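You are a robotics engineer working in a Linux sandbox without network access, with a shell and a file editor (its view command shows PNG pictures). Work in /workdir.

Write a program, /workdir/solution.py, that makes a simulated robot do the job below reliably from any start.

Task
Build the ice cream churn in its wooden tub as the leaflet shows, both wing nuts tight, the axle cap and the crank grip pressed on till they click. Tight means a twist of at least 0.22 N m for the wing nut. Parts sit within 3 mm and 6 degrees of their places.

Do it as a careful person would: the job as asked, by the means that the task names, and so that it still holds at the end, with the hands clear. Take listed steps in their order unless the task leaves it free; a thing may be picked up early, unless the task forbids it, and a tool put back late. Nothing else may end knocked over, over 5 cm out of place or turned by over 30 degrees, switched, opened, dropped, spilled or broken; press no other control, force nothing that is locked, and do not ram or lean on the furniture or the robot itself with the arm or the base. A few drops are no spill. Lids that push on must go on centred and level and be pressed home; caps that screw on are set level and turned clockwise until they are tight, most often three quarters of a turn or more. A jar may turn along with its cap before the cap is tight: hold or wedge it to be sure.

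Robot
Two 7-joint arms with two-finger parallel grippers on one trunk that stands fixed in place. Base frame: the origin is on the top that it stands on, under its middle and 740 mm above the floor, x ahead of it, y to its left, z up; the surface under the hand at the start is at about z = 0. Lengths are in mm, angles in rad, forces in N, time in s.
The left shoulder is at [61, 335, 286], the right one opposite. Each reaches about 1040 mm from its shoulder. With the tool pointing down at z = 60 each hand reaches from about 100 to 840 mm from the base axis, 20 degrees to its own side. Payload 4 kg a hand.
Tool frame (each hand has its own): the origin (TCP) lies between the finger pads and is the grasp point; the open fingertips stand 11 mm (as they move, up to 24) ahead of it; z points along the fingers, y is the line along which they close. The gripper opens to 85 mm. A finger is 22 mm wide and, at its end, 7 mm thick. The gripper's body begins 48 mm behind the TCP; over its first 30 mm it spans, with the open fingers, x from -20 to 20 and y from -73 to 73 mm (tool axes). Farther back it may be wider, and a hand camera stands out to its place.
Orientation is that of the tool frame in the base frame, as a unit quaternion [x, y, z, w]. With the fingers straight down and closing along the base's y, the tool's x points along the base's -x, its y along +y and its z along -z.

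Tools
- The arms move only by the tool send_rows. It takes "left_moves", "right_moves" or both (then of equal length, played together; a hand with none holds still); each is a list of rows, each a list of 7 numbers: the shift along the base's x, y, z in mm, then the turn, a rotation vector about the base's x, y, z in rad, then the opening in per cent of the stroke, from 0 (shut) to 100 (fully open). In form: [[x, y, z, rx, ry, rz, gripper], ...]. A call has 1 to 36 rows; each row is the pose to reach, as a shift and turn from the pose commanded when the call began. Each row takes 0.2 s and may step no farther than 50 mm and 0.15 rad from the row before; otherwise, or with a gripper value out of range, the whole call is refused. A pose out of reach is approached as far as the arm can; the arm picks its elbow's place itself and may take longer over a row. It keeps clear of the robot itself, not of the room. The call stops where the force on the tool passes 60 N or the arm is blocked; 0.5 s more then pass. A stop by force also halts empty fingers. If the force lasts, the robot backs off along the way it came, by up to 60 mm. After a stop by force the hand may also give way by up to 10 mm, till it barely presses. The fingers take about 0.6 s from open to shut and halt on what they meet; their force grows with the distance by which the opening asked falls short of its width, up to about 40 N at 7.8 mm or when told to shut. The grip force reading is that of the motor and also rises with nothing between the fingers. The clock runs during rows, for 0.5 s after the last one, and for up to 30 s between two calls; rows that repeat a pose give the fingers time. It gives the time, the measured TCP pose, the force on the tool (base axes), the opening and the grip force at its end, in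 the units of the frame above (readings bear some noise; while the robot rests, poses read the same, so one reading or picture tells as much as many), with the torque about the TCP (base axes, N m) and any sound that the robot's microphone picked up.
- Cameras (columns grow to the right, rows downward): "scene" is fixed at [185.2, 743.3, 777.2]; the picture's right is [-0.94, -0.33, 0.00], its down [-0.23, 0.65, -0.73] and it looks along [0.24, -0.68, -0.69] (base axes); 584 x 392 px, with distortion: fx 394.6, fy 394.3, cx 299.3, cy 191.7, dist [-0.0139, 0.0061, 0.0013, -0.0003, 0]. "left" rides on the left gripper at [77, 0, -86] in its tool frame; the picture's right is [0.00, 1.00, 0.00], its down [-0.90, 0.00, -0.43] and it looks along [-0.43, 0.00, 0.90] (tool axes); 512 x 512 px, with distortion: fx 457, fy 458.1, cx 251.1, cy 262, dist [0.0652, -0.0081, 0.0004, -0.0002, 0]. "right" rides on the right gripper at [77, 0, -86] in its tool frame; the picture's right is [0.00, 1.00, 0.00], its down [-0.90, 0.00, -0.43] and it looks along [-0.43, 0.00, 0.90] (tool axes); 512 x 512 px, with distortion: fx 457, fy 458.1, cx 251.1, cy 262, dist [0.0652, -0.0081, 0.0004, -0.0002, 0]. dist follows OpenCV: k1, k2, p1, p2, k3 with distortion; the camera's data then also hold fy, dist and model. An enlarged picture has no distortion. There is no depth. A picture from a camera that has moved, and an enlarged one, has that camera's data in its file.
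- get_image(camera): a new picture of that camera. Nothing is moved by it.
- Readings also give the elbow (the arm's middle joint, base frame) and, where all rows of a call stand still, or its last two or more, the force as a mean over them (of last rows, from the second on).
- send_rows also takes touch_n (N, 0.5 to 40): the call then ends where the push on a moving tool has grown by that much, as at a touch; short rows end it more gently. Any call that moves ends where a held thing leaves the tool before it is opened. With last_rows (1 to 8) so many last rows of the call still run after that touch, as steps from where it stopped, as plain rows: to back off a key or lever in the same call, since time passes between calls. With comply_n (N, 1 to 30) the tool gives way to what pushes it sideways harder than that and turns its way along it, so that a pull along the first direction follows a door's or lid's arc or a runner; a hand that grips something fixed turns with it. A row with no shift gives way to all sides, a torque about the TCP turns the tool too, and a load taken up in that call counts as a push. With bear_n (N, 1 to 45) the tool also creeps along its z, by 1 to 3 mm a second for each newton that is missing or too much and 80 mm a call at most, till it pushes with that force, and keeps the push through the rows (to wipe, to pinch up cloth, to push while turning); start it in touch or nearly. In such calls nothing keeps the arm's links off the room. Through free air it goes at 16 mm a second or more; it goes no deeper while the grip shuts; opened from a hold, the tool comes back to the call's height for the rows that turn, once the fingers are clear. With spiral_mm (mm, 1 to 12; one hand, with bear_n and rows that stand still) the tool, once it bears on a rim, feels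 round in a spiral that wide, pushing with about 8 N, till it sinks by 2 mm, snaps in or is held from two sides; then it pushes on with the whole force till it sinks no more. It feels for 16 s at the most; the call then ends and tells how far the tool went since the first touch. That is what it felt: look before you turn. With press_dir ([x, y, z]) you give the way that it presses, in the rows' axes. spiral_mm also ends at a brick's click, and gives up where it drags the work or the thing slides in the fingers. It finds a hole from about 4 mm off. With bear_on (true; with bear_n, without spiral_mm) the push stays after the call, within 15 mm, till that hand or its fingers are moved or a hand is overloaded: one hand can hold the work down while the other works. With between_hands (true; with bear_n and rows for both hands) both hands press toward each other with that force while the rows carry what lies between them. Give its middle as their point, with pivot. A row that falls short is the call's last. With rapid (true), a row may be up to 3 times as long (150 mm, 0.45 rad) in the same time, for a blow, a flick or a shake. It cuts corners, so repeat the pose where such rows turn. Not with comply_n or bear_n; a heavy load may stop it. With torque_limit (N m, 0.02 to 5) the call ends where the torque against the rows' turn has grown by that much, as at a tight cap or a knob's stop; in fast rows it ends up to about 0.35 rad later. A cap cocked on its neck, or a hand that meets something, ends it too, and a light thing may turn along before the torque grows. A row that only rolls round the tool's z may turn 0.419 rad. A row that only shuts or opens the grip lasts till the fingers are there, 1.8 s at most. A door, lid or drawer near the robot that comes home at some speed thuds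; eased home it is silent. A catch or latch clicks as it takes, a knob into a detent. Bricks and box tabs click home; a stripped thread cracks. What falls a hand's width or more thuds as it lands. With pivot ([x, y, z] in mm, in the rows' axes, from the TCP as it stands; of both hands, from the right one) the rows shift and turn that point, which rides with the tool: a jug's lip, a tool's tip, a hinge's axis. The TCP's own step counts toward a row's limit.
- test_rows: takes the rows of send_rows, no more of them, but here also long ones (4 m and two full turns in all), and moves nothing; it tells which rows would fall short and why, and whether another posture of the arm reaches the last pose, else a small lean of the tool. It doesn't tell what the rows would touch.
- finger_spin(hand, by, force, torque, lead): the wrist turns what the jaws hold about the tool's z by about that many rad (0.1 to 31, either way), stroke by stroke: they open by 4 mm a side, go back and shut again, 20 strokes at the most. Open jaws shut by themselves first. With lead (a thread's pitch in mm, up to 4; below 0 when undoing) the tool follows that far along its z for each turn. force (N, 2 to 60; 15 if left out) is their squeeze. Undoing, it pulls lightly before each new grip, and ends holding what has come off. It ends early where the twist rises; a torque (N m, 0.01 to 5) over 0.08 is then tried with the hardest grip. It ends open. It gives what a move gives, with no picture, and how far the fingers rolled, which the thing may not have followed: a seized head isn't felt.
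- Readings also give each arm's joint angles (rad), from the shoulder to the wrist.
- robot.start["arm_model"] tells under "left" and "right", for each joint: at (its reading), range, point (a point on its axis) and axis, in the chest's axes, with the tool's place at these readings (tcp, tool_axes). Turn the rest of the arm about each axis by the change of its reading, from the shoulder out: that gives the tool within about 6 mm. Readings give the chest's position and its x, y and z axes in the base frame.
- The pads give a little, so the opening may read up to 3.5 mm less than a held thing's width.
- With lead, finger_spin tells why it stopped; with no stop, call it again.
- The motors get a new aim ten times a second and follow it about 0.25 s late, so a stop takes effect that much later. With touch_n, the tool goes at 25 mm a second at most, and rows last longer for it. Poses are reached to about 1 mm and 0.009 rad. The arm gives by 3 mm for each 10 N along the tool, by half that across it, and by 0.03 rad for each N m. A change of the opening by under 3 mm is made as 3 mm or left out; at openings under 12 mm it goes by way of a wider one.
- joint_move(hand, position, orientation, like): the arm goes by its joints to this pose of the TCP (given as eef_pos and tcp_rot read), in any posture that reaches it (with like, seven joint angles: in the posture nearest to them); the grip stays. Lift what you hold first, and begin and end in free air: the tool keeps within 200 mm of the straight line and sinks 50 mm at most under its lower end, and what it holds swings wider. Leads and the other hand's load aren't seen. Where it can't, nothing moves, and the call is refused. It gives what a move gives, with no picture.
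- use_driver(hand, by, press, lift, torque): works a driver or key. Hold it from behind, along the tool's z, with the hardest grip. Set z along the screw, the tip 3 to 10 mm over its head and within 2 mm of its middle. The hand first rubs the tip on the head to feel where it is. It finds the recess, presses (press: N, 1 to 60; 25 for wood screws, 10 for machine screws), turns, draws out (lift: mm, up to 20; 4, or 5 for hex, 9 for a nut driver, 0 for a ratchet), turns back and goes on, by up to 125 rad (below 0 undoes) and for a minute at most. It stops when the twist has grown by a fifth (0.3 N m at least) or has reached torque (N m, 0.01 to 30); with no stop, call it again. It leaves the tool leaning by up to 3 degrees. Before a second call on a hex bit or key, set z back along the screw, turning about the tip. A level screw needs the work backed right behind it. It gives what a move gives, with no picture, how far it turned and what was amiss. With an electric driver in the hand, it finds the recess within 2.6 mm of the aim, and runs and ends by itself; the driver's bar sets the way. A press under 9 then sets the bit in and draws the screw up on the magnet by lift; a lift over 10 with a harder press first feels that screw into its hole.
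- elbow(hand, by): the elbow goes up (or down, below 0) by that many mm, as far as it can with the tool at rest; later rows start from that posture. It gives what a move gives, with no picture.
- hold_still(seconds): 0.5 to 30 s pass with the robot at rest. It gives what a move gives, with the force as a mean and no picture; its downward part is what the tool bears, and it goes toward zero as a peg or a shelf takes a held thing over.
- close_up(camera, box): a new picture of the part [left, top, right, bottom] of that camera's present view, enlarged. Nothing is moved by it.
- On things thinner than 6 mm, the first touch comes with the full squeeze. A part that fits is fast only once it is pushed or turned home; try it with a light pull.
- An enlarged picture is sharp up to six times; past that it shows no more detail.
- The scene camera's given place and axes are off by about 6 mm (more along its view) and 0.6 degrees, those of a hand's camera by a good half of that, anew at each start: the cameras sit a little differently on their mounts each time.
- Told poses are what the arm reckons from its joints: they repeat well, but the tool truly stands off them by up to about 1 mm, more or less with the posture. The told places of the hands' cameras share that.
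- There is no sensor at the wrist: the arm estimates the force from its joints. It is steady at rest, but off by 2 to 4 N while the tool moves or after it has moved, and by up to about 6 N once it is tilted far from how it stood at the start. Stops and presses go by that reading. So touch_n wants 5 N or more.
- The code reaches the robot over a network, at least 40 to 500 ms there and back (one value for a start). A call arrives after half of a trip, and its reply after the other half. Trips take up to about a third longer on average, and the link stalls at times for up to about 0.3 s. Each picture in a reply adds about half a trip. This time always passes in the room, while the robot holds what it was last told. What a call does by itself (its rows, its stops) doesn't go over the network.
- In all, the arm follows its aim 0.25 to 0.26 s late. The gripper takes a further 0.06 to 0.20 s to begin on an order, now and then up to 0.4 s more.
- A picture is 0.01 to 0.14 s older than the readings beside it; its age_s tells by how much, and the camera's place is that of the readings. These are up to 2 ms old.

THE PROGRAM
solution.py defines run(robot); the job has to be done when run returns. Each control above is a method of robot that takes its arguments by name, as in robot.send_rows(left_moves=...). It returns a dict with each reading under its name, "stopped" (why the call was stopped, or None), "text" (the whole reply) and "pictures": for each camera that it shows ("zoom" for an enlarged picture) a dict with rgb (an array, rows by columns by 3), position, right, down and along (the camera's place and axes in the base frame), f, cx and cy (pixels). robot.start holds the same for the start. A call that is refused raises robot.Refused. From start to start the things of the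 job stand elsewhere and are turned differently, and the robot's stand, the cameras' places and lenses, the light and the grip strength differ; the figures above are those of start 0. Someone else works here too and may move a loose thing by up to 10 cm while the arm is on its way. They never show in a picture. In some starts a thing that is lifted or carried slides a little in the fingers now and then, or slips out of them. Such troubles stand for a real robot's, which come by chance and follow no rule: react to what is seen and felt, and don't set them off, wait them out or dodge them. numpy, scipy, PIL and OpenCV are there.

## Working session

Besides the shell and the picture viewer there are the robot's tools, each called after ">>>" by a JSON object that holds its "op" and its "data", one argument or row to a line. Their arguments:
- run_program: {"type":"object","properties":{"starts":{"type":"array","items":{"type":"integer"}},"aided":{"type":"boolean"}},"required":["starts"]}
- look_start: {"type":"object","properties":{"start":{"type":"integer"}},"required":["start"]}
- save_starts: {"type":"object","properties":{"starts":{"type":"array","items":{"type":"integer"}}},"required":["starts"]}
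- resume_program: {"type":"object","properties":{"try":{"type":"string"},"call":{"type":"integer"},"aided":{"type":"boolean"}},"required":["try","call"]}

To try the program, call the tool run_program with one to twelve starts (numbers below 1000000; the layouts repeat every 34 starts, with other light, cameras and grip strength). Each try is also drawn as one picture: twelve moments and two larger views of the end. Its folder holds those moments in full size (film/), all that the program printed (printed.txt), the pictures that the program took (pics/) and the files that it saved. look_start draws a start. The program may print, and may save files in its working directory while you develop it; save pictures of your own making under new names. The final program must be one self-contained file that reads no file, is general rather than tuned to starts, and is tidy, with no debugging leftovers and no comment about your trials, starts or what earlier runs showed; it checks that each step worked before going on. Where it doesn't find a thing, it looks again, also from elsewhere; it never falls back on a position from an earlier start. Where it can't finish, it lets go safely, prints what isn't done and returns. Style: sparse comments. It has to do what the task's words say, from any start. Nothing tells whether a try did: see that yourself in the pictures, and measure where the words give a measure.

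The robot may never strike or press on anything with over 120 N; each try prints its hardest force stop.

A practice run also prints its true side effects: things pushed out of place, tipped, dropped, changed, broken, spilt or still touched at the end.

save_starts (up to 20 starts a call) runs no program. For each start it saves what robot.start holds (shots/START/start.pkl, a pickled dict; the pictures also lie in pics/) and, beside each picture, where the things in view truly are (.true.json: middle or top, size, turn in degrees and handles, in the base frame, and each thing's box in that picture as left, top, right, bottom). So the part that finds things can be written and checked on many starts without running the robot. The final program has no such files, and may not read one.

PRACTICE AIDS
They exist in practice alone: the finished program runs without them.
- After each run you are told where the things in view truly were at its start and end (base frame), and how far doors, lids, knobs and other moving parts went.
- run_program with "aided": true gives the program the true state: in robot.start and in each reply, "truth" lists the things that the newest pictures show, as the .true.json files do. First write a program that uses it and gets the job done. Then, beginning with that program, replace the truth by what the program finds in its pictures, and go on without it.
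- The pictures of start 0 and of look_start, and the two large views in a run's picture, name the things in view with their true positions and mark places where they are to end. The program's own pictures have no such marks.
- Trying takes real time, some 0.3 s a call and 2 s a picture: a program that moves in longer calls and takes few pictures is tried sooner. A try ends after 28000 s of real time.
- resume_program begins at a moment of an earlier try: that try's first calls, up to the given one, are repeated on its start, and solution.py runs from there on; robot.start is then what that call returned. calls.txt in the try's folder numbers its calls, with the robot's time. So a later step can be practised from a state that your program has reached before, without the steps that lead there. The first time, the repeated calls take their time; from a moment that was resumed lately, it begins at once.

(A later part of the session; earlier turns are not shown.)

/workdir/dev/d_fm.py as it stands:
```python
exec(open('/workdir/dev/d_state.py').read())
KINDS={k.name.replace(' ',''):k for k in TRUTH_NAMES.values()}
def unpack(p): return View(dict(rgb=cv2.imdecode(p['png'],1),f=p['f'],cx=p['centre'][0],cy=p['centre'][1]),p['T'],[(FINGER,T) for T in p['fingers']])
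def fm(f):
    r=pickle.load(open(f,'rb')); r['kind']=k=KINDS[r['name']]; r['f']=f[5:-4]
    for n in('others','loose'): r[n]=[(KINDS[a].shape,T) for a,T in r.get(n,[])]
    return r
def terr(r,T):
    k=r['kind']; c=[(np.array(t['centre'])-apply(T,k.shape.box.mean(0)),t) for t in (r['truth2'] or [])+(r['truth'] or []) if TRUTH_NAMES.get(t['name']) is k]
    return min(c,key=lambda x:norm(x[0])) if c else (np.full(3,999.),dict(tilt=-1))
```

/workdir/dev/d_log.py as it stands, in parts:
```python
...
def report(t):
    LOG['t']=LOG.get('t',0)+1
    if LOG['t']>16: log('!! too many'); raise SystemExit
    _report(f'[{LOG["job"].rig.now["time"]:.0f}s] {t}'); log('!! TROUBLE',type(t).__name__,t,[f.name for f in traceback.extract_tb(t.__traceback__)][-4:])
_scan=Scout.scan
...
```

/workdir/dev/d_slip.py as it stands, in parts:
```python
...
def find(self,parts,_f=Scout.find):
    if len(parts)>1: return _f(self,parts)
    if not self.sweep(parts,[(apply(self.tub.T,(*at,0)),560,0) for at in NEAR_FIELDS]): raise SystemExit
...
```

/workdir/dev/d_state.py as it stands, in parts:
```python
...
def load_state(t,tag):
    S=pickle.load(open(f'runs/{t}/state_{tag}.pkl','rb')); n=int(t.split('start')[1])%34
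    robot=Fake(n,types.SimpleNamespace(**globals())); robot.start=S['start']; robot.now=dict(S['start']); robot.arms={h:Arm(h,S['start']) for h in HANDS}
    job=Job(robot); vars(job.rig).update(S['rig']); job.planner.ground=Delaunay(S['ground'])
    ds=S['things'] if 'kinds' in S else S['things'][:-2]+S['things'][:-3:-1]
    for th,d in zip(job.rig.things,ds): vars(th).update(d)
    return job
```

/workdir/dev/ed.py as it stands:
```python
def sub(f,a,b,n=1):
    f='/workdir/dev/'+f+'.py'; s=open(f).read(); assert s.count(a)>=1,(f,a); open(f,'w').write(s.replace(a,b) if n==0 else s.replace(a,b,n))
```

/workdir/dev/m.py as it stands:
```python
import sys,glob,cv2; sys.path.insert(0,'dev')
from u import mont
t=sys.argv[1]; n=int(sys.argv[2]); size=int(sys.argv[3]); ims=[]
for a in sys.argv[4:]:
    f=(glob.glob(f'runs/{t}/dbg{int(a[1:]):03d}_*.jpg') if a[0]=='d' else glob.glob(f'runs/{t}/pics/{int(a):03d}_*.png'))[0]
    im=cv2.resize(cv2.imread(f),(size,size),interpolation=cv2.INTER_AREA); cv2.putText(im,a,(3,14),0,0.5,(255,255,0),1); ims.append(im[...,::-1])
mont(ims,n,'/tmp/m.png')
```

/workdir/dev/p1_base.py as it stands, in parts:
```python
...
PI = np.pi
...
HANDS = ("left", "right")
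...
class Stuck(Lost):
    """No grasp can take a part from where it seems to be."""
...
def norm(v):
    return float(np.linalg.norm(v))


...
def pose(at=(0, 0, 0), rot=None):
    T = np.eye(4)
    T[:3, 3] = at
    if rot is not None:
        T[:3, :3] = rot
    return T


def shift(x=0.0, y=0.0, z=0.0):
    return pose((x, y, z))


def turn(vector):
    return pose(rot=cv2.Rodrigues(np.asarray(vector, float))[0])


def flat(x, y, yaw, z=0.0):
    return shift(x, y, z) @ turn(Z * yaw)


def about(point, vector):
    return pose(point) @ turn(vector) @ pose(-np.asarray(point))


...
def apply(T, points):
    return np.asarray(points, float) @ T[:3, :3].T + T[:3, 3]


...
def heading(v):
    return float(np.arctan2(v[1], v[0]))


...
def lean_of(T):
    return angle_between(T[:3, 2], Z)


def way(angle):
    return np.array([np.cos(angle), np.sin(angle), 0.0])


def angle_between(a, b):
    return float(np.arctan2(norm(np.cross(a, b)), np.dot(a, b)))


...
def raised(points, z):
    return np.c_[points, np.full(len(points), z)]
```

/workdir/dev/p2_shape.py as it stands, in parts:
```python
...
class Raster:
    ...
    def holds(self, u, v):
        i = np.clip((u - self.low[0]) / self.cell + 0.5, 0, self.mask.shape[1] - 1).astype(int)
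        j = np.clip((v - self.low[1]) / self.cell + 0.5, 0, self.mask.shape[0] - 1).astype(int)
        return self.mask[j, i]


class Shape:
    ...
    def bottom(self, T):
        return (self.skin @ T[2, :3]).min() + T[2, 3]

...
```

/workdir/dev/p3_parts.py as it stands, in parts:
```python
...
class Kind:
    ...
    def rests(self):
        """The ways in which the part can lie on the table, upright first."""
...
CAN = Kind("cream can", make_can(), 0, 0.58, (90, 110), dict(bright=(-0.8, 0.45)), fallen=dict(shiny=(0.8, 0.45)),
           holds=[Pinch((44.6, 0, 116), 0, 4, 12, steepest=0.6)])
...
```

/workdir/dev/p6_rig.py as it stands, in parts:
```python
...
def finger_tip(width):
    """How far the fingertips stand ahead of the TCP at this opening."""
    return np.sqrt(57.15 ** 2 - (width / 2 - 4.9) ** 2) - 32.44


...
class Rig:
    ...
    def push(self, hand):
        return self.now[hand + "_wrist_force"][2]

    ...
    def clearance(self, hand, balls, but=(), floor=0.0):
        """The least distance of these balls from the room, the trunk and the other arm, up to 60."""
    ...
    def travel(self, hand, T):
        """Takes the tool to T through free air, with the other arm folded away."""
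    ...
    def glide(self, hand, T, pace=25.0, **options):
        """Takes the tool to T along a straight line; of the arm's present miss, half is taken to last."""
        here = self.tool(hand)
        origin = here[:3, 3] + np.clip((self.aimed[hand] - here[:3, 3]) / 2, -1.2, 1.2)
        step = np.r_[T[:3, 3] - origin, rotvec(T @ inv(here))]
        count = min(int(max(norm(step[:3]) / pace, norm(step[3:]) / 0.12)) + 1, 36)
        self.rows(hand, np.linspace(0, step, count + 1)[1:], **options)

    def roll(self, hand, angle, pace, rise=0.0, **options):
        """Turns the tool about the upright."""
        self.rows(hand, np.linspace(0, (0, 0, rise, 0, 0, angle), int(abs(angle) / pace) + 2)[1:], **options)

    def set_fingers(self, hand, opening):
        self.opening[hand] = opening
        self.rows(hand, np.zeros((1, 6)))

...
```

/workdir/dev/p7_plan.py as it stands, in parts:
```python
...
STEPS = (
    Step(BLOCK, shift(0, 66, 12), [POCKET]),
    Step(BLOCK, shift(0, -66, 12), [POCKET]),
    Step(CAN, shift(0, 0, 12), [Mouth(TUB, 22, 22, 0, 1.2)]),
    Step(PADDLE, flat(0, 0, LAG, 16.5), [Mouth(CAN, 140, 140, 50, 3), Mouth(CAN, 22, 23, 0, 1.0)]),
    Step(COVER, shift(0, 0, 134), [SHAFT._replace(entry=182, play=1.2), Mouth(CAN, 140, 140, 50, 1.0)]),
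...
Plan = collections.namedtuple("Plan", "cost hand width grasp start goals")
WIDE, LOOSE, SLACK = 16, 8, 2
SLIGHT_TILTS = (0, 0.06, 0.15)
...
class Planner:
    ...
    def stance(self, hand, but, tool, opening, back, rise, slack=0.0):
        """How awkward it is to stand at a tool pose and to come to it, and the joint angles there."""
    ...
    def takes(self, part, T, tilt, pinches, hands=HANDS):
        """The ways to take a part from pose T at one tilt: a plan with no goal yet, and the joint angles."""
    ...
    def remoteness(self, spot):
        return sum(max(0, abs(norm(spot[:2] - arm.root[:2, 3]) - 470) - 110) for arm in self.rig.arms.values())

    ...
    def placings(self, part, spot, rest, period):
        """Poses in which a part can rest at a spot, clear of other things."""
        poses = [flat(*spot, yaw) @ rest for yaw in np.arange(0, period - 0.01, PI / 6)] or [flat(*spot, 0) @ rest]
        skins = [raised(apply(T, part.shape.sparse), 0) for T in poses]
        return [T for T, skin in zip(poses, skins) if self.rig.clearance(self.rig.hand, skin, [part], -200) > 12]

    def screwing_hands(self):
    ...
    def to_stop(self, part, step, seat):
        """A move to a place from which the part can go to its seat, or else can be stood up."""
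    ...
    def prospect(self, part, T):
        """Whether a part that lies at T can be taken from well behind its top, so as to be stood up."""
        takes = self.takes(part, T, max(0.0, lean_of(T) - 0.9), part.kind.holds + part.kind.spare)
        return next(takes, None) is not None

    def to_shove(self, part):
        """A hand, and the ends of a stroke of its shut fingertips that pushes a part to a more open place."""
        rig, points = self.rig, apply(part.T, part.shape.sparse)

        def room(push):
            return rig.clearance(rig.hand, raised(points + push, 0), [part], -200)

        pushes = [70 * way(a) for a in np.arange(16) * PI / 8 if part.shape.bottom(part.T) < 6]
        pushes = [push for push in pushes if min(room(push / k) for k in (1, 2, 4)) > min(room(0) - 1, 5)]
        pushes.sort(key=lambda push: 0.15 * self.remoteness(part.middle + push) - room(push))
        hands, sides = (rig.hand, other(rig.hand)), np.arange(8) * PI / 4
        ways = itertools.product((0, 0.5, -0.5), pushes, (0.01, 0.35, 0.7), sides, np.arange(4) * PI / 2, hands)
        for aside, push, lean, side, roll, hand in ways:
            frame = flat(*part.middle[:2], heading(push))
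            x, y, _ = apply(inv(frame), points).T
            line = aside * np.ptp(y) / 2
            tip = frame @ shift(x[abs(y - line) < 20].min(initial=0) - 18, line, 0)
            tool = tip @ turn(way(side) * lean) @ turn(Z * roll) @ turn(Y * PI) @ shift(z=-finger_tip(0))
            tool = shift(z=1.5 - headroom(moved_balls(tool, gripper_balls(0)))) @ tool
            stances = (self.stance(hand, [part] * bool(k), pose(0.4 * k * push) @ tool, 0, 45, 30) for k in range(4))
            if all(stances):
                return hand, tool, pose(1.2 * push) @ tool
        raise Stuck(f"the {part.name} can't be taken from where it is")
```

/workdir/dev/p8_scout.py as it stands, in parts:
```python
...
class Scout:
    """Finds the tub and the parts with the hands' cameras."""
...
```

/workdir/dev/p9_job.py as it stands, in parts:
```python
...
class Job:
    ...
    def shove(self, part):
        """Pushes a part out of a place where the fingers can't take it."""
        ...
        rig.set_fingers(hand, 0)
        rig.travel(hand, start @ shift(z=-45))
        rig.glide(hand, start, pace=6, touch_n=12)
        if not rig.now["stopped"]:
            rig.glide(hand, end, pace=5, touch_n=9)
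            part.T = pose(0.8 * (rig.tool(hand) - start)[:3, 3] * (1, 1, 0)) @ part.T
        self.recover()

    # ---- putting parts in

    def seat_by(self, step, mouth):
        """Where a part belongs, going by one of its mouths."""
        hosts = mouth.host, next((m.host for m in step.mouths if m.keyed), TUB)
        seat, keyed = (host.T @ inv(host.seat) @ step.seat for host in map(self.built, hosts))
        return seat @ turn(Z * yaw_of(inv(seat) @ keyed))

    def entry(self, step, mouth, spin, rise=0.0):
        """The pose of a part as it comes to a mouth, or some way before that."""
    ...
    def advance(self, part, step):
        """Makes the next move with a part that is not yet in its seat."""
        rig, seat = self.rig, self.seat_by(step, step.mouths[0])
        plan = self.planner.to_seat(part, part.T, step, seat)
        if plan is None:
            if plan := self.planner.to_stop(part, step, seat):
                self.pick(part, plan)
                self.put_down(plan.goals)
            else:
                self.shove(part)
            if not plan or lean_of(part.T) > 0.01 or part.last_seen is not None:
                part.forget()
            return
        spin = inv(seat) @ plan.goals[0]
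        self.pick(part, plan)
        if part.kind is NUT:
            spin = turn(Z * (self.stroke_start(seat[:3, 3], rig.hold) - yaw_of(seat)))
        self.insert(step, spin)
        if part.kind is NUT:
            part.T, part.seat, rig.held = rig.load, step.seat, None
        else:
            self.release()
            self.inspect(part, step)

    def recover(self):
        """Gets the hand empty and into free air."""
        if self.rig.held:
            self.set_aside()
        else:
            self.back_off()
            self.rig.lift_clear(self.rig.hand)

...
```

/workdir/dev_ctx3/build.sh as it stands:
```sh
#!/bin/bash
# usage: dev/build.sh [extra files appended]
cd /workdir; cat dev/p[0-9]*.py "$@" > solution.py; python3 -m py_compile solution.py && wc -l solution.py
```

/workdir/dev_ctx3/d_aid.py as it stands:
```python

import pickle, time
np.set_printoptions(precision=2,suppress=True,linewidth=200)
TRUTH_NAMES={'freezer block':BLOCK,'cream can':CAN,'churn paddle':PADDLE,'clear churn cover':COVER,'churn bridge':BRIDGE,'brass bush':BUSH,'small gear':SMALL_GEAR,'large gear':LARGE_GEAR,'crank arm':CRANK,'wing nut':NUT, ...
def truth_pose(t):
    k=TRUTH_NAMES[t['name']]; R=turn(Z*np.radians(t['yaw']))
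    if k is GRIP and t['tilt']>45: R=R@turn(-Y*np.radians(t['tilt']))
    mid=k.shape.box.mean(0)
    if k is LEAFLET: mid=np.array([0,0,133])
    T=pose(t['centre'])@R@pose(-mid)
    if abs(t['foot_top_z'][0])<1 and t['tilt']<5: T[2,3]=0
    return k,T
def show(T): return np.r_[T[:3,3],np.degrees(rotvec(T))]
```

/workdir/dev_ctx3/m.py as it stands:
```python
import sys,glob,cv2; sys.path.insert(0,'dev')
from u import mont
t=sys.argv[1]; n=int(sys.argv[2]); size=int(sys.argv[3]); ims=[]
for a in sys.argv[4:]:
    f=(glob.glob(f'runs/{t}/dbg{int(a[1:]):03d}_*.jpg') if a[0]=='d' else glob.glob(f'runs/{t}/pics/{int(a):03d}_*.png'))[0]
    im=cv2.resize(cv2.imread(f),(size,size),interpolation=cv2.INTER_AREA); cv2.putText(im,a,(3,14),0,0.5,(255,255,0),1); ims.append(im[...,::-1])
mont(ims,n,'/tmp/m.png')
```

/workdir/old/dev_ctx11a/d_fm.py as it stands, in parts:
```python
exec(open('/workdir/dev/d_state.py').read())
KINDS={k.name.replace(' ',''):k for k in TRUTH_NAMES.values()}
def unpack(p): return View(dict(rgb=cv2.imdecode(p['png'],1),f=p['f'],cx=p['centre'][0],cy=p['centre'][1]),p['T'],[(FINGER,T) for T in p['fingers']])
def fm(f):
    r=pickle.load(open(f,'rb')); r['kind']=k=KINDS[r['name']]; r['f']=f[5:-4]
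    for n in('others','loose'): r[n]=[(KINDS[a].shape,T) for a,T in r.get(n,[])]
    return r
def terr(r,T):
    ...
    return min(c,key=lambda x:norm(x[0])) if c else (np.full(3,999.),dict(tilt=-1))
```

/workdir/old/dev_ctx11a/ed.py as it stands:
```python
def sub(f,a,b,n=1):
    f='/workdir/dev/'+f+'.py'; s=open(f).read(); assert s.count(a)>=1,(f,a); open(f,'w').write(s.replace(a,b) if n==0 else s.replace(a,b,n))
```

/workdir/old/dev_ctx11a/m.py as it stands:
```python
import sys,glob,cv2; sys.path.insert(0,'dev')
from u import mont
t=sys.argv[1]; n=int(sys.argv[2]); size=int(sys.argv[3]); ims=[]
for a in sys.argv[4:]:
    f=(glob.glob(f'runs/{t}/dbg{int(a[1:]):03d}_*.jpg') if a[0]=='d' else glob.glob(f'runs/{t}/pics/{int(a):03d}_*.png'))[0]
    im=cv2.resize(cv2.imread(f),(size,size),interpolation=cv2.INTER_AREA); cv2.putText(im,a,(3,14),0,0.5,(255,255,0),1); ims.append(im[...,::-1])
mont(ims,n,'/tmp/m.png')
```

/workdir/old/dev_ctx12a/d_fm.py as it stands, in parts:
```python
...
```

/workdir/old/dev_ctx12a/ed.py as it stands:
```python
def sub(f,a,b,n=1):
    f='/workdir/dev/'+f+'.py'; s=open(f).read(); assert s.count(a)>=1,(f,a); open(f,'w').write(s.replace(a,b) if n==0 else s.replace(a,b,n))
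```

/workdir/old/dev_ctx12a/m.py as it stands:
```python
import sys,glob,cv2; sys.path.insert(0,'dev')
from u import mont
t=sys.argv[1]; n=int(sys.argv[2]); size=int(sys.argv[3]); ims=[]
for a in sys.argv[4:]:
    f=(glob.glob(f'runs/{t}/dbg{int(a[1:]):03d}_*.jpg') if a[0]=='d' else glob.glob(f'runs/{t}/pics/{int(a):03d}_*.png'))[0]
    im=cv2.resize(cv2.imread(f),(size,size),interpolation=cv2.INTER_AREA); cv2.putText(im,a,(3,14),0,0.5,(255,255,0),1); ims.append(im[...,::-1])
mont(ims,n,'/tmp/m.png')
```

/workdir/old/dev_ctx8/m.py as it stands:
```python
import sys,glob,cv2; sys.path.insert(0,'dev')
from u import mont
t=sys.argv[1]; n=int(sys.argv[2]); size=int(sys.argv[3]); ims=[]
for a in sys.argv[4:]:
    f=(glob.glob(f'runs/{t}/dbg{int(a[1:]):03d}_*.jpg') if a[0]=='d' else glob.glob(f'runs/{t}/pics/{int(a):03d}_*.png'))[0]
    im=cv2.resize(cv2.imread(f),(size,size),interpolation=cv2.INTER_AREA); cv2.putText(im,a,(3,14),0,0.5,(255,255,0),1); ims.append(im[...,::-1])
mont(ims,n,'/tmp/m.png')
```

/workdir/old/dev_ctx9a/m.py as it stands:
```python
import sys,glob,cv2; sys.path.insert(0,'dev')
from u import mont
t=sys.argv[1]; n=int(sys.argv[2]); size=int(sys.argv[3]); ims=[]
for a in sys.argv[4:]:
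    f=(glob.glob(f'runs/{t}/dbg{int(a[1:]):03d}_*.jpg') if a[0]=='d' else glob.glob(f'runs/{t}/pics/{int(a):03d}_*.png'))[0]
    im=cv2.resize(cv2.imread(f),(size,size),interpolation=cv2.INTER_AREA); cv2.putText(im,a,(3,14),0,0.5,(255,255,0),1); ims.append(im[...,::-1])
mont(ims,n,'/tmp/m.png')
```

```bash
cd /workdir; cat > /tmp/e.py <<'E'
from ed import sub
sub('p7_plan','''        takes = self.takes(part, T, max(0.0, lean_of(T) - 0.9), part.kind.holds + part.kind.spare)
        return next(takes, None) is not None
''','''        tilt = np.clip(lean_of(T) - 0.9, 0, 0.6 * part.kind.holds[0].steepest)
        return next(self.takes(part, T, tilt, part.kind.holds + part.kind.spare), None) is not None

    def room(self, part, T):
        """How far a part at pose T would be from other things."""
        return self.rig.clearance(self.rig.hand, raised(apply(T, part.shape.sparse), 0), [part], -200)

    def to_swivel(self, can):
        """A hand and its pose astride a lying can, and a shift and a turn after which the can's rim can be taken."""
        middle, least = can.middle, min(self.room(can, can.T) - 1, 3)
        astride = flat(*middle[:2], heading(can.T[:3, 2]), 70) @ turn(Y * PI) @ shift(z=-finger_tip(ASTRIDE))
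        drags = [0 * X] + [r * way(a) for r in (50, 100, 160) for a in np.arange(12) * PI / 6]
        moves = itertools.product(drags, np.arange(-12, 13) * PI / 12) if abs(middle[2] - 46) < 6 > abs(can.T[2, 3] - 46) else ()
        for drag, angle in sorted(moves, key=lambda move: norm(move[0]) / 100 + abs(move[1])):
            path = [pose(min(k, 1) * drag) @ about(middle, Z * max(k - 1, 0) * angle) for k in np.linspace(0, 2, 13)]
            ends = [path[-1] @ about(middle, Z * error) @ can.T for error in (0, 0.1, -0.1)]
            if all(self.room(can, P @ can.T) > least for P in path) and all(self.prospect(can, T) for T in ends):
                for hand, tool in itertools.product(HANDS, (astride, astride @ turn(Z * PI))):
                    stances = [self.stance(hand, [can], P @ tool, ASTRIDE, 45, 30) for P in path]
                    if all(stances) and abs(np.diff([q for _, q in stances], axis=0)).max() < 1:
                        return hand, tool, drag, angle
        raise Stuck("the cream can can't be taken from where it is")
''')
sub('p7_plan','''        rig, points = self.rig, apply(part.T, part.shape.sparse)

        def room(push):
            return rig.clearance(rig.hand, raised(points + push, 0), [part], -200)

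        pushes = [70 * way(a) for a in np.arange(16) * PI / 8 if part.shape.bottom(part.T) < 6]
        pushes = [push for push in pushes if min(room(push / k) for k in (1, 2, 4)) > min(room(0) - 1, 5)]
        pushes.sort(key=lambda push: 0.15 * self.remoteness(part.middle + push) - room(push))
''','''        rig, points, least = self.rig, apply(part.T, part.shape.sparse), min(self.room(part, part.T) - 1, 5)
        pushes = [70 * way(a) for a in np.arange(16) * PI / 8 if part.shape.bottom(part.T) < 6]
        pushes = [push for push in pushes if all(self.room(part, pose(push / k) @ part.T) > least for k in (1, 2, 4))]
        pushes.sort(key=lambda push: 0.15 * self.remoteness(part.middle + push) - self.room(part, pose(push) @ part.T))
''')
sub('p7_plan','''        skins = [raised(apply(T, part.shape.sparse), 0) for T in poses]
        return [T for T, skin in zip(poses, skins) if self.rig.clearance(self.rig.hand, skin, [part], -200) > 12]
''','''        return [T for T in poses if self.room(part, T) > 12]
''')
sub('p7_plan','WIDE, LOOSE, SLACK = 16, 8, 2','WIDE, LOOSE, SLACK, ASTRIDE = 16, 8, 2, 78')
sub('p9_job','''    # ---- putting parts in
''','''    def swivel(self, can):
        """Drags a lying can round under the open fingertips, as it would roll away from a push."""
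        rig, (hand, tool, drag, angle) = self.rig, self.planner.to_swivel(can)
        rig.travel(hand, tool @ shift(z=-45))
        rig.set_fingers(hand, ASTRIDE)
        rig.glide(hand, tool @ shift(z=6), pace=2, touch_n=7)
        hold = inv(rig.tool(hand)) @ can.T
        rig.glide(hand, pose(drag - 2 * Z) @ rig.tool(hand), pace=5, touch_n=20)
        if not rig.now["stopped"]:
            rig.roll(hand, angle, 0.1, torque_limit=1.5)
        can.T = rig.tool(hand) @ hold
        rig.glide(hand, rig.tool(hand) @ shift(z=-8), pace=1)
        self.recover()

    # ---- putting parts in
''')
sub('p9_job','''            else:
                self.shove(part)
''','''            elif part.kind is CAN:
                self.swivel(part)
            else:
                self.shove(part)
''')
E
cd dev; PYTHONPATH=. python3 /tmp/e.py; cd ..; cat > /tmp/c3.py <<'E'
import os,sys,glob,json; os.chdir('/workdir')
exec(open('/workdir/dev/d_fm.py').read())
rng=np.random.default_rng(0)
for t in sys.argv[1:]:
    job=load_state(t,2); rig=job.rig; pl=job.planner
    can=[p for p in job.scout.parts if p.kind is CAN][0]; home=can.middle; rest=CAN.rests[2]; step=STEPS[2]; seat=job.seat_by(step,step.mouths[0])
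    for _ in range(6):
        for _ in range(200):
            xy=home[:2]+rng.normal(0,130,2); can.T=flat(*xy,rng.uniform(0,6.3))@pose(-apply(rest,can.shape.middle)*(1,1,0))@rest
            if pl.room(can,can.T)>1: break
        t0=time.time(); s=''
        for k in range(2):
            plan=pl.to_stop(can,step,seat)
            if plan: s+=f' take {plan.hand} {np.degrees(angle_between((plan.start@plan.grasp)[:3,2],-Z)):.0f}>{np.degrees(lean_of(plan.goals[0])):.0f}'; break
            try: h,tool,drag,a=pl.to_swivel(can)
            except Stuck: s+=' STUCK'; break
            s+=f' swivel {h} {drag[:2].round()} {np.degrees(a):.0f}'; can.T=pose(drag)@about(can.middle,Z*a)@can.T
        print(t,xy.round(),s,f'{time.time()-t0:.0f}s',flush=True)
E
python3 /tmp/c3.py 040_start1 040_start13 040_start17 040_start21 039_start8 039_start5
```

```text
040_start1 [371. 226.]  take left 56>0 1s
040_start1 [368. 174.]  take right 58>0 1s
040_start1 [524. 366.]  take right 56>0 1s
040_start1 [190. 162.]  take left 56>0 1s
040_start1 [259. 173.]  swivel right [-50.   0.] -15 take left 72>0 7s
040_start1 [532. 157.]  take left 60>0 1s
040_start13 [ 632. -124.]  swivel right [0. 0.] -105 take right 56>0 6s
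040_start13 [ 585. -108.]  take right 56>0 1s
040_start13 [ 708. -300.]  take right 56>0 1s
040_start13 [689. -35.]  STUCK 8s
040_start13 [474.  53.]  swivel left [0. 0.] -30 take right 56>0 6s
040_start13 [ 605. -290.]  swivel right [0. 0.] 75 take right 56>0 8s
040_start17 [ 474. -490.]  take right 56>0 1s
040_start17 [ 466. -296.]  take right 56>0 1s
040_start17 [ 244. -332.]  take right 56>0 1s
040_start17 [ 661. -419.]  take right 56>0 1s
040_start17 [ 445. -217.]  take right 56>0 1s
040_start17 [ 482. -480.]  take right 56>0 1s
040_start21 [399. 258.]  take left 56>0 1s
040_start21 [219. 402.]  take left 56>0 1s
040_start21 [350. 316.]  take left 56>0 1s
040_start21 [382. 311.]  take left 56>0 1s
040_start21 [177. 296.]  take left 56>0 1s
040_start21 [224. 263.]  swivel right [-43. -25.] -30 take left 71>0 7s
039_start8 [ 630. -253.]  swivel right [43. 25.] 135 take right 56>0 7s
039_start8 [ 570. -152.]  STUCK 12s
039_start8 [ 690. -168.]  take left 71>0 1s
039_start8 [ 562. -278.]  swivel right [0. 0.] 75 take right 56>0 7s
039_start8 [ 595. -144.]  take left 56>0 1s
039_start8 [627.  -6.]  STUCK 56s
039_start5 [847. -18.]  STUCK 20s
039_start5 [ 834. -113.]  STUCK 29s
039_start5 [ 778. -171.]  STUCK 21s
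039_start5 [755. -55.]  STUCK 21s
039_start5 [726. -68.]  swivel right [0. 0.] 120 take left 56>0 10s
039_start5 [831. -80.]  STUCK 29s
```

```bash
cd /workdir; sed -i 's/for r in (50, 100, 160) for a in np.arange(12)/for r in (50, 100, 160, 240) for a in np.arange(12)/' dev/p7_plan.py; python3 /tmp/c3.py 040_start1 040_start13 040_start17 040_start21 039_start8 039_start5 | tail -12; cat > /tmp/w.py <<'E'

WHICH=(CAN,); RATE=1.0; LAST=3
Job.crank_forward=lambda self: None
Scout.find=find.__defaults__[0]
E
dev/build.sh dev/d_aid.py dev/d_log.py dev/d_slip.py /tmp/w.py
```

```text
039_start8 [ 630. -253.]  swivel right [43. 25.] 135 take right 56>0 8s
039_start8 [ 570. -152.]  STUCK 12s
039_start8 [ 690. -168.]  take left 71>0 1s
039_start8 [ 562. -278.]  swivel right [0. 0.] 75 take right 56>0 7s
039_start8 [ 595. -144.]  take left 56>0 1s
039_start8 [627.  -6.]  STUCK 65s
039_start5 [847. -18.]  STUCK 23s
039_start5 [ 834. -113.]  STUCK 33s
039_start5 [ 778. -171.]  STUCK 25s
039_start5 [755. -55.]  STUCK 23s
039_start5 [726. -68.]  swivel right [0. 0.] 120 take left 56>0 9s
039_start5 [831. -80.]  STUCK 28s
2665 solution.py
```

>>> {"op": "run_program", "data": {
  "starts": [4,13,17,21],
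  "aided": true
}}

```text
start 4: the program ran to its end; ended at 478 s after 244 calls; force stops 0; side effects: none; picture: runs/041_start4/film.png
truly, at the start (base frame, mm): freezer block middle [578.0, 302.0, 66.0], turned -114.0 degrees; freezer block middle [486.0, 0.0, 66.0], turned 87.0 degrees; cream can middle [287.0, 358.0, 64.0], turned -77.0 degrees; churn paddle middle [111.0, -148.0, 86.0], turned -89.0 degrees; clear churn cover middle [413.0, 521.0, 11.0], turned -5.0 degrees; churn bridge middle [564.0, 74.0, 26.0], turned 91.0 degrees; brass bush middle [360.0, 269.0, 9.0], turned 85.0 degrees; small gear middle [694.0, 388.0, 5.0], turned -54.0 degrees; large gear middle [393.0, -200.0, 11.0], turned 19.0 degrees; crank arm middle [502.0, -218.0, 15.0], turned -61.0 degrees; wing nut middle [448.0, 283.0, 9.0], turned 177.0 degrees; wing nut middle [494.0, -74.0, 9.0], turned -117.0 degrees; axle cap middle [89.0, 25.0, 8.0], turned 126.0 degrees; wooden crank grip middle [273.0, -155.0, 12.0], turned -179.0 degrees; churn tub middle [345.0, 100.0, 90.0], turned -90.0 degrees; leaflet middle [711.0, 37.0, 133.0], turned -87.0 degrees
truly, at the end (base frame, mm): freezer block middle [410.0, 101.0, 78.0], turned -90.0 degrees; freezer block middle [279.0, 101.0, 78.0], turned 90.0 degrees; cream can middle [346.0, 99.0, 76.0], turned 101.0 degrees; churn paddle middle [111.0, -148.0, 86.0], turned -89.0 degrees; clear churn cover middle [413.0, 521.0, 11.0], turned -5.0 degrees; churn bridge middle [564.0, 74.0, 26.0], turned 92.0 degrees; brass bush middle [360.0, 269.0, 9.0], turned 85.0 degrees; small gear middle [694.0, 388.0, 5.0], turned -54.0 degrees; large gear middle [393.0, -200.0, 11.0], turned 19.0 degrees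; crank arm middle [502.0, -218.0, 15.0], turned -61.0 degrees; wing nut middle [448.0, 283.0, 9.0], turned 177.0 degrees; wing nut middle [494.0, -74.0, 9.0], turned -117.0 degrees; axle cap middle [89.0, 25.0, 8.0], turned 126.0 degrees; wooden crank grip middle [273.0, -155.0, 12.0], turned -179.0 degrees
done

start 13: the program ran to its end; ended at 385 s after 200 calls; force stops 0; side effects: none; picture: runs/041_start13/film.png
truly, at the start (base frame, mm): freezer block middle [326.0, 18.0, 66.0], turned -122.0 degrees; freezer block middle [172.0, 156.0, 66.0], turned -125.0 degrees; cream can middle [513.0, -142.0, 64.0], turned -147.0 degrees; churn paddle middle [194.0, -364.0, 86.0], turned -156.0 degrees; churn bridge middle [658.0, -345.0, 26.0], turned 124.0 degrees; brass bush middle [129.0, -68.0, 9.0], turned -15.0 degrees; large gear middle [591.0, -514.0, 11.0], turned 2.0 degrees; crank arm middle [485.0, -444.0, 15.0], turned -152.0 degrees; wing nut middle [315.0, 130.0, 9.0], turned -159.0 degrees; wing nut middle [352.0, -550.0, 9.0], turned -164.0 degrees; axle cap middle [719.0, -220.0, 8.0], turned -21.0 degrees; wooden crank grip middle [451.0, -340.0, 12.0], turned 128.0 degrees; leaflet middle [641.0, 47.0, 133.0], turned -45.0 degrees; churn tub middle [350.0, -216.0, 90.0], turned -45.0 degrees
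truly, at the end (base frame, mm): freezer block middle [398.0, -171.0, 78.0], turned 135.0 degrees; freezer block middle [304.0, -263.0, 78.0], turned 134.0 degrees; cream can middle [350.0, -217.0, 76.0], turned -3.0 degrees; churn paddle middle [194.0, -364.0, 86.0], turned -156.0 degrees; clear churn cover middle [67.0, 111.0, 11.0], turned 68.0 degrees; churn bridge middle [658.0, -345.0, 26.0], turned 124.0 degrees; brass bush middle [129.0, -68.0, 9.0], turned -15.0 degrees; small gear middle [171.0, -157.0, 5.0], turned -167.0 degrees; large gear middle [591.0, -514.0, 11.0], turned 2.0 degrees; crank arm middle [485.0, -444.0, 15.0], turned -152.0 degrees; wing nut middle [315.0, 130.0, 9.0], turned -159.0 degrees; wing nut middle [352.0, -550.0, 9.0], turned -164.0 degrees; axle cap middle [719.0, -220.0, 8.0], turned -21.0 degrees; wooden crank grip middle [456.0, -335.0, 12.0], turned 50.0 degrees
done

start 17: the program ran to its end; ended at 434 s after 244 calls; force stops 0; side effects: none; picture: runs/041_start17/film.png
truly, at the start (base frame, mm): freezer block middle [317.0, 245.0, 66.0], turned -97.0 degrees; freezer block middle [178.0, 84.0, 66.0], turned 131.0 degrees; cream can middle [530.0, -337.0, 64.0], turned 167.0 degrees; churn paddle middle [671.0, 160.0, 86.0], turned 89.0 degrees; clear churn cover middle [481.0, 129.0, 11.0], turned -121.0 degrees; churn bridge middle [916.0, 66.0, 26.0], turned 28.0 degrees; brass bush middle [273.0, -62.0, 9.0], turned -83.0 degrees; small gear middle [547.0, -211.0, 5.0], turned 55.0 degrees; large gear middle [985.0, -88.0, 11.0], turned 39.0 degrees; crank arm middle [872.0, -75.0, 15.0], turned -88.0 degrees; wing nut middle [650.0, 77.0, 9.0], turned 27.0 degrees; wing nut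 middle [723.0, -212.0, 9.0], turned -121.0 degrees; axle cap middle [668.0, -224.0, 8.0], turned -52.0 degrees; wooden crank grip middle [744.0, -339.0, 12.0], turned -116.0 degrees; churn tub middle [600.0, -55.0, 90.0], turned 0.0 degrees; leaflet middle [619.0, 334.0, 133.0], turned -1.0 degrees
truly, at the end (base frame, mm): freezer block middle [575.0, 2.0, 78.0], turned -179.0 degrees; freezer block middle [576.0, -128.0, 78.0], turned 0.0 degrees; cream can middle [576.0, -63.0, 76.0], turned -49.0 degrees; churn paddle middle [671.0, 160.0, 86.0], turned 89.0 degrees; clear churn cover middle [481.0, 129.0, 11.0], turned -121.0 degrees; churn bridge middle [916.0, 66.0, 26.0], turned 28.0 degrees; brass bush middle [273.0, -62.0, 9.0], turned -83.0 degrees; small gear middle [547.0, -211.0, 5.0], turned 55.0 degrees; large gear middle [985.0, -88.0, 11.0], turned 39.0 degrees; crank arm middle [872.0, -75.0, 15.0], turned -88.0 degrees; wing nut middle [650.0, 77.0, 9.0], turned 27.0 degrees; wing nut middle [723.0, -212.0, 9.0], turned -121.0 degrees; axle cap middle [668.0, -224.0, 8.0], turned -52.0 degrees; wooden crank grip middle [744.0, -339.0, 12.0], turned -116.0 degrees
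done

start 21: the program ran to its end; ended at 1117 s after 657 calls; force stops 0; side effects: none; picture: runs/041_start21/film.png
truly, at the start (base frame, mm): freezer block middle [202.0, 126.0, 66.0], turned 176.0 degrees; freezer block middle [396.0, -135.0, 66.0], turned 125.0 degrees; cream can middle [317.0, 181.0, 64.0], turned -134.0 degrees; churn paddle middle [470.0, -243.0, 86.0], turned 3.0 degrees; clear churn cover middle [514.0, 187.0, 11.0], turned 156.0 degrees; churn bridge middle [339.0, -413.0, 26.0], turned 76.0 degrees; brass bush middle [388.0, 350.0, 9.0], turned 133.0 degrees; small gear middle [491.0, 337.0, 5.0], turned 56.0 degrees; large gear middle [62.0, -457.0, 11.0], turned 120.0 degrees; crank arm middle [206.0, -372.0, 15.0], turned -73.0 degrees; wing nut middle [385.0, 70.0, 9.0], turned -113.0 degrees; wing nut middle [91.0, -128.0, 9.0], turned 108.0 degrees; axle cap middle [452.0, -130.0, 8.0], turned -89.0 degrees; wooden crank grip middle [434.0, -442.0, 12.0], turned -162.0 degrees; leaflet middle [647.0, -107.0, 133.0], turned -91.0 degrees; churn tub middle [245.0, -100.0, 90.0], turned -90.0 degrees
truly, at the end (base frame, mm): freezer block middle [310.0, -100.0, 78.0], turned 90.0 degrees; freezer block middle [178.0, -99.0, 78.0], turned 90.0 degrees; cream can middle [485.0, -148.0, 46.0], turned -162.0 degrees; churn paddle middle [469.0, -243.0, 86.0], turned 3.0 degrees; clear churn cover middle [514.0, 187.0, 11.0], turned 156.0 degrees; churn bridge middle [339.0, -413.0, 26.0], turned 76.0 degrees; brass bush middle [388.0, 350.0, 9.0], turned 133.0 degrees; small gear middle [491.0, 337.0, 5.0], turned 56.0 degrees; large gear middle [62.0, -457.0, 11.0], turned 120.0 degrees; crank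 arm middle [206.0, -372.0, 15.0], turned -73.0 degrees; wing nut middle [91.0, -128.0, 9.0], turned 108.0 degrees; axle cap middle [432.0, -148.0, 8.0], turned -104.0 degrees; wooden crank grip middle [434.0, -442.0, 12.0], turned -162.0 degrees
Trouble: [263s] the fingers missed the cream can.
Trouble: [302s] the fingers missed the cream can.
Trouble: [346s] the fingers missed the cream can.
Trouble: [387s] the fingers missed the cream can.
Trouble: [615s] the cream can is not where it was.
Trouble: [864s] not found: cream can.
FAILED cream can
Trouble: [1106s] stop.
gave up ['the cream can', 'the paddle']
```

```bash
cd /workdir; for s in 4 13 17 21; do echo "=== $s"; sed -n '/DROP/,$p' runs/041_start$s/log.txt | grep -E "DROP|TROUBLE|identify|FAILED|swivel|plan |pick|marked|put_down" | sed -E "s/ +/ /g; s/\['[^]]*\]//; s/!! TROUBLE//; s/-0\. /0 /g; s/\. / /g" | cut -c1-175 | head -32; done
```

```text
=== 4
 DROP cream can way [-102 10 195 0 0 50.]
 test drop of cream can (way)
 [53] marked [[504.0, 225.0, 92.0]]
 [54] identify/examine cream can ok=False seed=[504 225 92.] rank=4.6 rel=0.26 at [425.7 241.8 34 -5.4 54.7 -7.9] lean=55 true-est=[103.9 5 -18.7] yaw=-8.0 tilt=85 5s
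 [64] identify/examine cream can ok=True seed=[585 251 46.] rank=18.2 rel=1.22 at [589.7 310.1 47.1 68.2 64.4 -78.8] lean=84 true-est=[-0.8 1.2 -1.4] yaw=-8.0 tilt=85 5s
 plan cream can left cost=4.9 w=4 tilt=50/34 from [ 590 310 47 -3 -116 128.] to [209 -38 0 0 0 -75.] cpu=53
356 #184 pick l [0.0, 0.0, 0.0, 0.0] tcp=[531.6 189.3 68.5] F=[0.2, -1.1, 1.5] w=5.2 
379 #193 put_down l [4.1, 1.2, -24.2, 0.0] {'touch_n': 7} part=[209.2 -37.7 6.3] F=[-1.1, -0.2, 0.5] w=5.2 
381 #194 put_down l [0.0, -0.2, -8.4, -0.0] {'touch_n': 7} part=[209.8 -39.1 -1.6] F=[-0.1, -1.0, 2.9] w=5.2 
 [73] identify/examine cream can ok=True seed=[210 -37 70.] rank=24.9 rel=1.35 at [210.2 -39.4 0 0 0 -37.1] lean=0 true-est=[-0.2 1.4 0 ] yaw=96.0 tilt=0 5s
 plan cream can left cost=0.3 w=4 tilt=0/0 from [210 -39 0 0 0 -67.] to [346 99 12 0 0 -60.] cpu=64
430 #217 pick l [0.0, 0.0, 0.0, 0.0] tcp=[227.9 -79.9 128.9] F=[1.9, -0.1, 1.1] w=3.6 
=== 13
 DROP cream can way [ 39 105 197 0 0 12.]
 test drop of cream can (way)
 [56] marked [[485.0, -265.0, 44.0]]
 [57] identify/examine cream can ok=True seed=[ 485 -265 44.] rank=26.0 rel=1.41 at [ 488.4 -268 0 0 0 2.2] lean=0 true-est=[-0.4 -1 0 ] yaw=-46.0 tilt=0 6s
 plan cream can right cost=0.9 w=4 tilt=0/0 from [ 488 -268 0 0 0 -73.] to [ 351 -215 12 0 0 -30.] cpu=39
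330 #173 pick r [0.0, 0.0, 0.0, 0.0] tcp=[ 502.9 -311.2 129.4] F=[-0.2, -0.7, 1.6] w=3.3 
=== 17
 DROP cream can way [ 3 -22 192 0 0 -15.]
 test drop of cream can (way)
 [58] marked [[613.0, -49.0, 132.0]]
 [59] identify/search_churn cream can ok=True seed=[613 -49 132.] rank=24.3 rel=1.36 at [599 -76.9 61.6 -7.9 25.2 84.7] lean=24 true-est=[ 0.1 0.2 0 ] yaw=156.0 tilt=24 6s
 plan cream can left cost=4.2 w=4 tilt=16/9 from [599 -77 62 12 32 158.] to [ 299 80 0 0 0 -120.] cpu=39
326 #184 pick l [0.0, 0.0, 0.0, 0.0] tcp=[583.7 -19.3 182.4] F=[0.1, -2.9, 1.0] w=3.9 
343 #191 put_down l [0.1, 0.1, -23.9, -0.0] {'touch_n': 7} part=[298.9 78.8 5.6] F=[0.1, -0.6, -1.3] w=3.9 
345 #192 put_down l [0.0, 0.1, -7.8, 0.0] {'touch_n': 7} part=[299.4 79.1 0.3] F=[-1.3, -1.0, 3.5] w=3.9 
 [66] identify/examine cream can ok=True seed=[299 80 70.] rank=25.9 rel=1.35 at [299.3 80 0 0 0 0.2] lean=0 true-est=[-0.3 0 0 ] yaw=-125.0 tilt=0 5s
 plan cream can left cost=0.8 w=4 tilt=0/0 from [299 80 0 0 0 -45.] to [575 -63 12 0 0 31.] cpu=49
380 #213 pick l [0.0, 0.0, 0.0, 0.0] tcp=[330.8 47.4 128.7] F=[-0.4, 0.7, 1.7] w=3.6 
=== 21
 DROP cream can way [-176 79 198 0 0 48.]
 test drop of cream can (way)
 [53] identify/examine cream can ok=True seed=[448 -58 46.] rank=20.8 rel=1.26 at [ 488.5 -99.7 45.9 -100 21.7 84.1] lean=90 true-est=[-0.9 -0.1 0.1] yaw=-137.0 tilt=90 5s
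 plan cream can right cost=6.7 w=4 tilt=56/34 from [ 489 -100 46 -82 -39 28.] to [302 173 0 0 0 60.] cpu=39
263 #161 pick r [0.0, 0.0, 0.0, 0.0] tcp=[435.4 21.4 58.8] F=[-1.4, -0.6, 2.3] w=0.0 
 Missed the fingers missed the cream can 
 [60] identify/examine cream can ok=True seed=[462 -82 46.] rank=20.1 rel=1.25 at [ 496.2 -127.8 45.9 -96.7 27.7 78.8] lean=90 true-est=[-2 0.7 0.1] yaw=-144.0 tilt=90 4s
 plan cream can right cost=5.8 w=4 tilt=56/34 from [ 496 -128 46 -89 -22 34.] to [302 173 0 0 0 60.] cpu=50
302 #184 pick r [0.0, 0.0, 0.0, 0.0] tcp=[458.5 2.2 47.6] F=[0.0, -2.6, 0.9] w=0.0 
 Missed the fingers missed the cream can 
 [67] identify/examine cream can ok=True seed=[465 -93 46.] rank=20.0 rel=1.24 at [ 497.7 -155.1 45.9 -88.3 58.1 93 ] lean=90 true-est=[-1.3 0.8 0.1] yaw=-152.0 tilt=90 4s
 plan cream can right cost=5.5 w=4 tilt=56/34 from [ 498 -155 46 -89 -18 26.] to [302 173 0 0 0 60.] cpu=59
346 #207 pick r [0.0, 0.0, 0.0, 0.0] tcp=[476.2 -21.6 49 ] F=[-0.7, -2.1, 0.2] w=0.0 
 Missed the fingers missed the cream can 
 [73] identify/examine cream can ok=True seed=[ 472 -117 46.] rank=20.2 rel=1.26 at [ 496.6 -182.7 45.9 -84.5 58 84.5] lean=90 true-est=[-1.5 1.1 0.1] yaw=-159.0 tilt=90 5s
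 plan cream can right cost=4.1 w=4 tilt=56/34 from [ 497 -183 46 -89 -17 17.] to [302 173 0 0 0 60.] cpu=68
387 #229 pick r [0.0, 0.0, 0.0, 0.0] tcp=[492.7 -49.3 53.2] F=[-0.3, -1.3, 2.4] w=0.0 
 Missed the fingers missed the cream can 
 [83] identify/examine cream can ok=True seed=[ 481 -143 46.] rank=20.1 rel=1.31 at [463.2 -87.5 45.9 54.4 79.2 -61.1] lean=90 true-est=[-1.8 1 0.1] yaw=-164.0 tilt=90 5s
446 #255 swivel l [0.0, 0.0, 0.0, 0.0] tcp=[ 480 -143.8 128.2] F=[0.3, -1.4, 1.6] w=78.0 
452 #256 swivel l [0.2, 0.4, -50.9, 0.0] {'touch_n': 7} tcp=[ 481 -143.7 83.8] F=[-4.5, 1.9, 6.8] w=75.9 the force on the tool changed by as much as was asked 
452 #257 swivel l [43.7, -25.5, -2.0, 0.0] {'touch_n': 20} tcp=[ 485 -146.2 81.2] F=[-0.3, -0.5, 2.2] w=78.8 the held thing left the tool 
454 #258 swivel l [-0.2, -0.2, 6.8, -0.0] tcp=[ 484.7 -146.5 88.5] F=[1.0, 0.2, -1.3] w=78.0 
 [91] marked [[404.0, -125.0, 28.0]]
 [92] identify/examine cream can ok=False seed=[ 404 -125 28.] rank=4.6 rel=0.29 at [ 341.4 -183.5 3.6 -16.8 74 13.3] lean=76 true-est=[85.5 13.7 26.6] yaw=-162.0 tilt=90 5s
 [119] identify/examine cream can ok=False seed=[ 258 -356 46.] rank=5.4 rel=0.32 at [ 193.7 -375.5 3.1 16.3 72.1 -2.2] lean=74 true-est=[231.6 242.4 25.2] yaw=-162.0 tilt=90 
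 [123] identify/examine cream can ok=True seed=[613 572 46.] rank=10.8 rel=0.61 at [599 675 45.9 63.6 77.5 -77.5] lean=90 true-est=[-113.9 -759 0.1] yaw=-162.0 tilt=90 4s
 plan cream can left cost=5.1 w=4 tilt=56/34 from [599 675 46 90 -3 3.] to [302 173 0 0 0 -75.] cpu=127
 Missed the cream can is not where it was 
 [129] identify/examine cream can ok=False seed=[669 607 46.] rank=6.7 rel=0.41 at [702.8 680.4 48.2 74.4 50 -55.8] lean=85 true-est=[-216.8 -764.6 -7.6] yaw=-162.0 tilt=90 4s
 [134] identify/examine cream can ok=False seed=[671 607 46.] rank=5.5 rel=0.33 at [ 769.6 601.6 45.9 -125.2 -6.7 125.3] lean=90 true-est=[-220.7 -748.3 0.1] yaw=-162.0 tilt=9
 [135] marked [[404.0, -125.0, 28.0]]
```

```bash
cd /workdir; sed -n '/DROP/,$p' runs/041_start21/log.txt | sed -n '/plan cream/,/TROUBLE/p' | head -12 | cut -c1-200; python3 dev/m.py 041_start21 3 400 d54 d55 d56 d57 2>&1 | tail -1; ls runs/041_start21 | grep -E "dbg05[3-9]|dbg08[3-9]|dbg09[0-2]" | grep jpg
```

```text
  plan cream can right cost=6.7 w=4 tilt=56/34 from [ 489. -100.   46.  -82.  -39.   28.] to [302. 173.   0.   0.   0.  60.] cpu=39
   calibrate 3 [ 0.49  1.53 -2.27  0.09  0.01 -0.04] [246.36 -99.36   0.     0.    -0.   -90.07] true-est=[-1.4 -0.6 -0.1] yaw=-90.0 tilt=0
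251 #155 approach r [0.0, 0.0, 0.0, 0.0]  tcp=[ 269.9 -131.3  350.2] F=[-0.5, -0.2, 0.8] w=20.3  
   [54] locate_approach creamcan d=[ 2.2 -1.1  0.   0.   0.   0.2] sc=0.57>0.66/341 at [ 490.7 -100.8   45.9  -82.4  -39.    28. ] true-est=[-2.9  1.2  0.1] yaw=-137.0 tilt=90
       rel=1.14
260 #158 approach r [29.7, -17.1, -74.7, 0.0]  tcp=[409.5  43.8  82.6] F=[-1.5, -0.6, 0.5] w=20.3  
   [55] approach creamcan d=[-0.6  0.3  0.5 -0.  -0.  -0.2] sc=0.47>0.48/184 at [ 490.1 -100.5   46.4  -82.5  -38.9   27.8] true-est=[-2.4  0.7 -0.4] yaw=-137.0 tilt=90
262 #160 approach r [26.0, -22.4, -23.7, -0.0] {'touch_n': 12} tcp=[435.4  21.4  59. ] F=[-1.9, -0.1, 2.4] w=20.3  
263 #161 pick r [0.0, 0.0, 0.0, 0.0]  tcp=[435.4  21.4  58.8] F=[-1.4, -0.6, 2.3] w=0.0  
!! TROUBLE Missed the fingers missed the cream can ['build', 'advance', 'pick', 'pick']
  plan cream can right cost=5.8 w=4 tilt=56/34 from [ 496. -128.   46.  -89.  -22.   34.] to [302. 173.   0.   0.   0.  60.] cpu=50
291 #178 approach r [0.0, 0.0, 0.0, 0.0]  tcp=[401.5 -56.8 253.2] F=[1.0, -1.5, 1.7] w=20.0  
dbg054_locate_approach_creamcan.jpg
dbg055_approach_creamcan.jpg
dbg056_confirm_creamcan.jpg
dbg057_confirm_creamcan.jpg
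dbg058_confirm_creamcan.jpg
dbg059_confirm_creamcan.jpg
dbg084_confirm_creamcan.jpg
dbg085_confirm_creamcan.jpg
dbg086_confirm_creamcan.jpg
dbg087_confirm_creamcan.jpg
dbg088_confirm_creamcan.jpg
dbg089_confirm_creamcan.jpg
dbg090_confirm_creamcan.jpg
```

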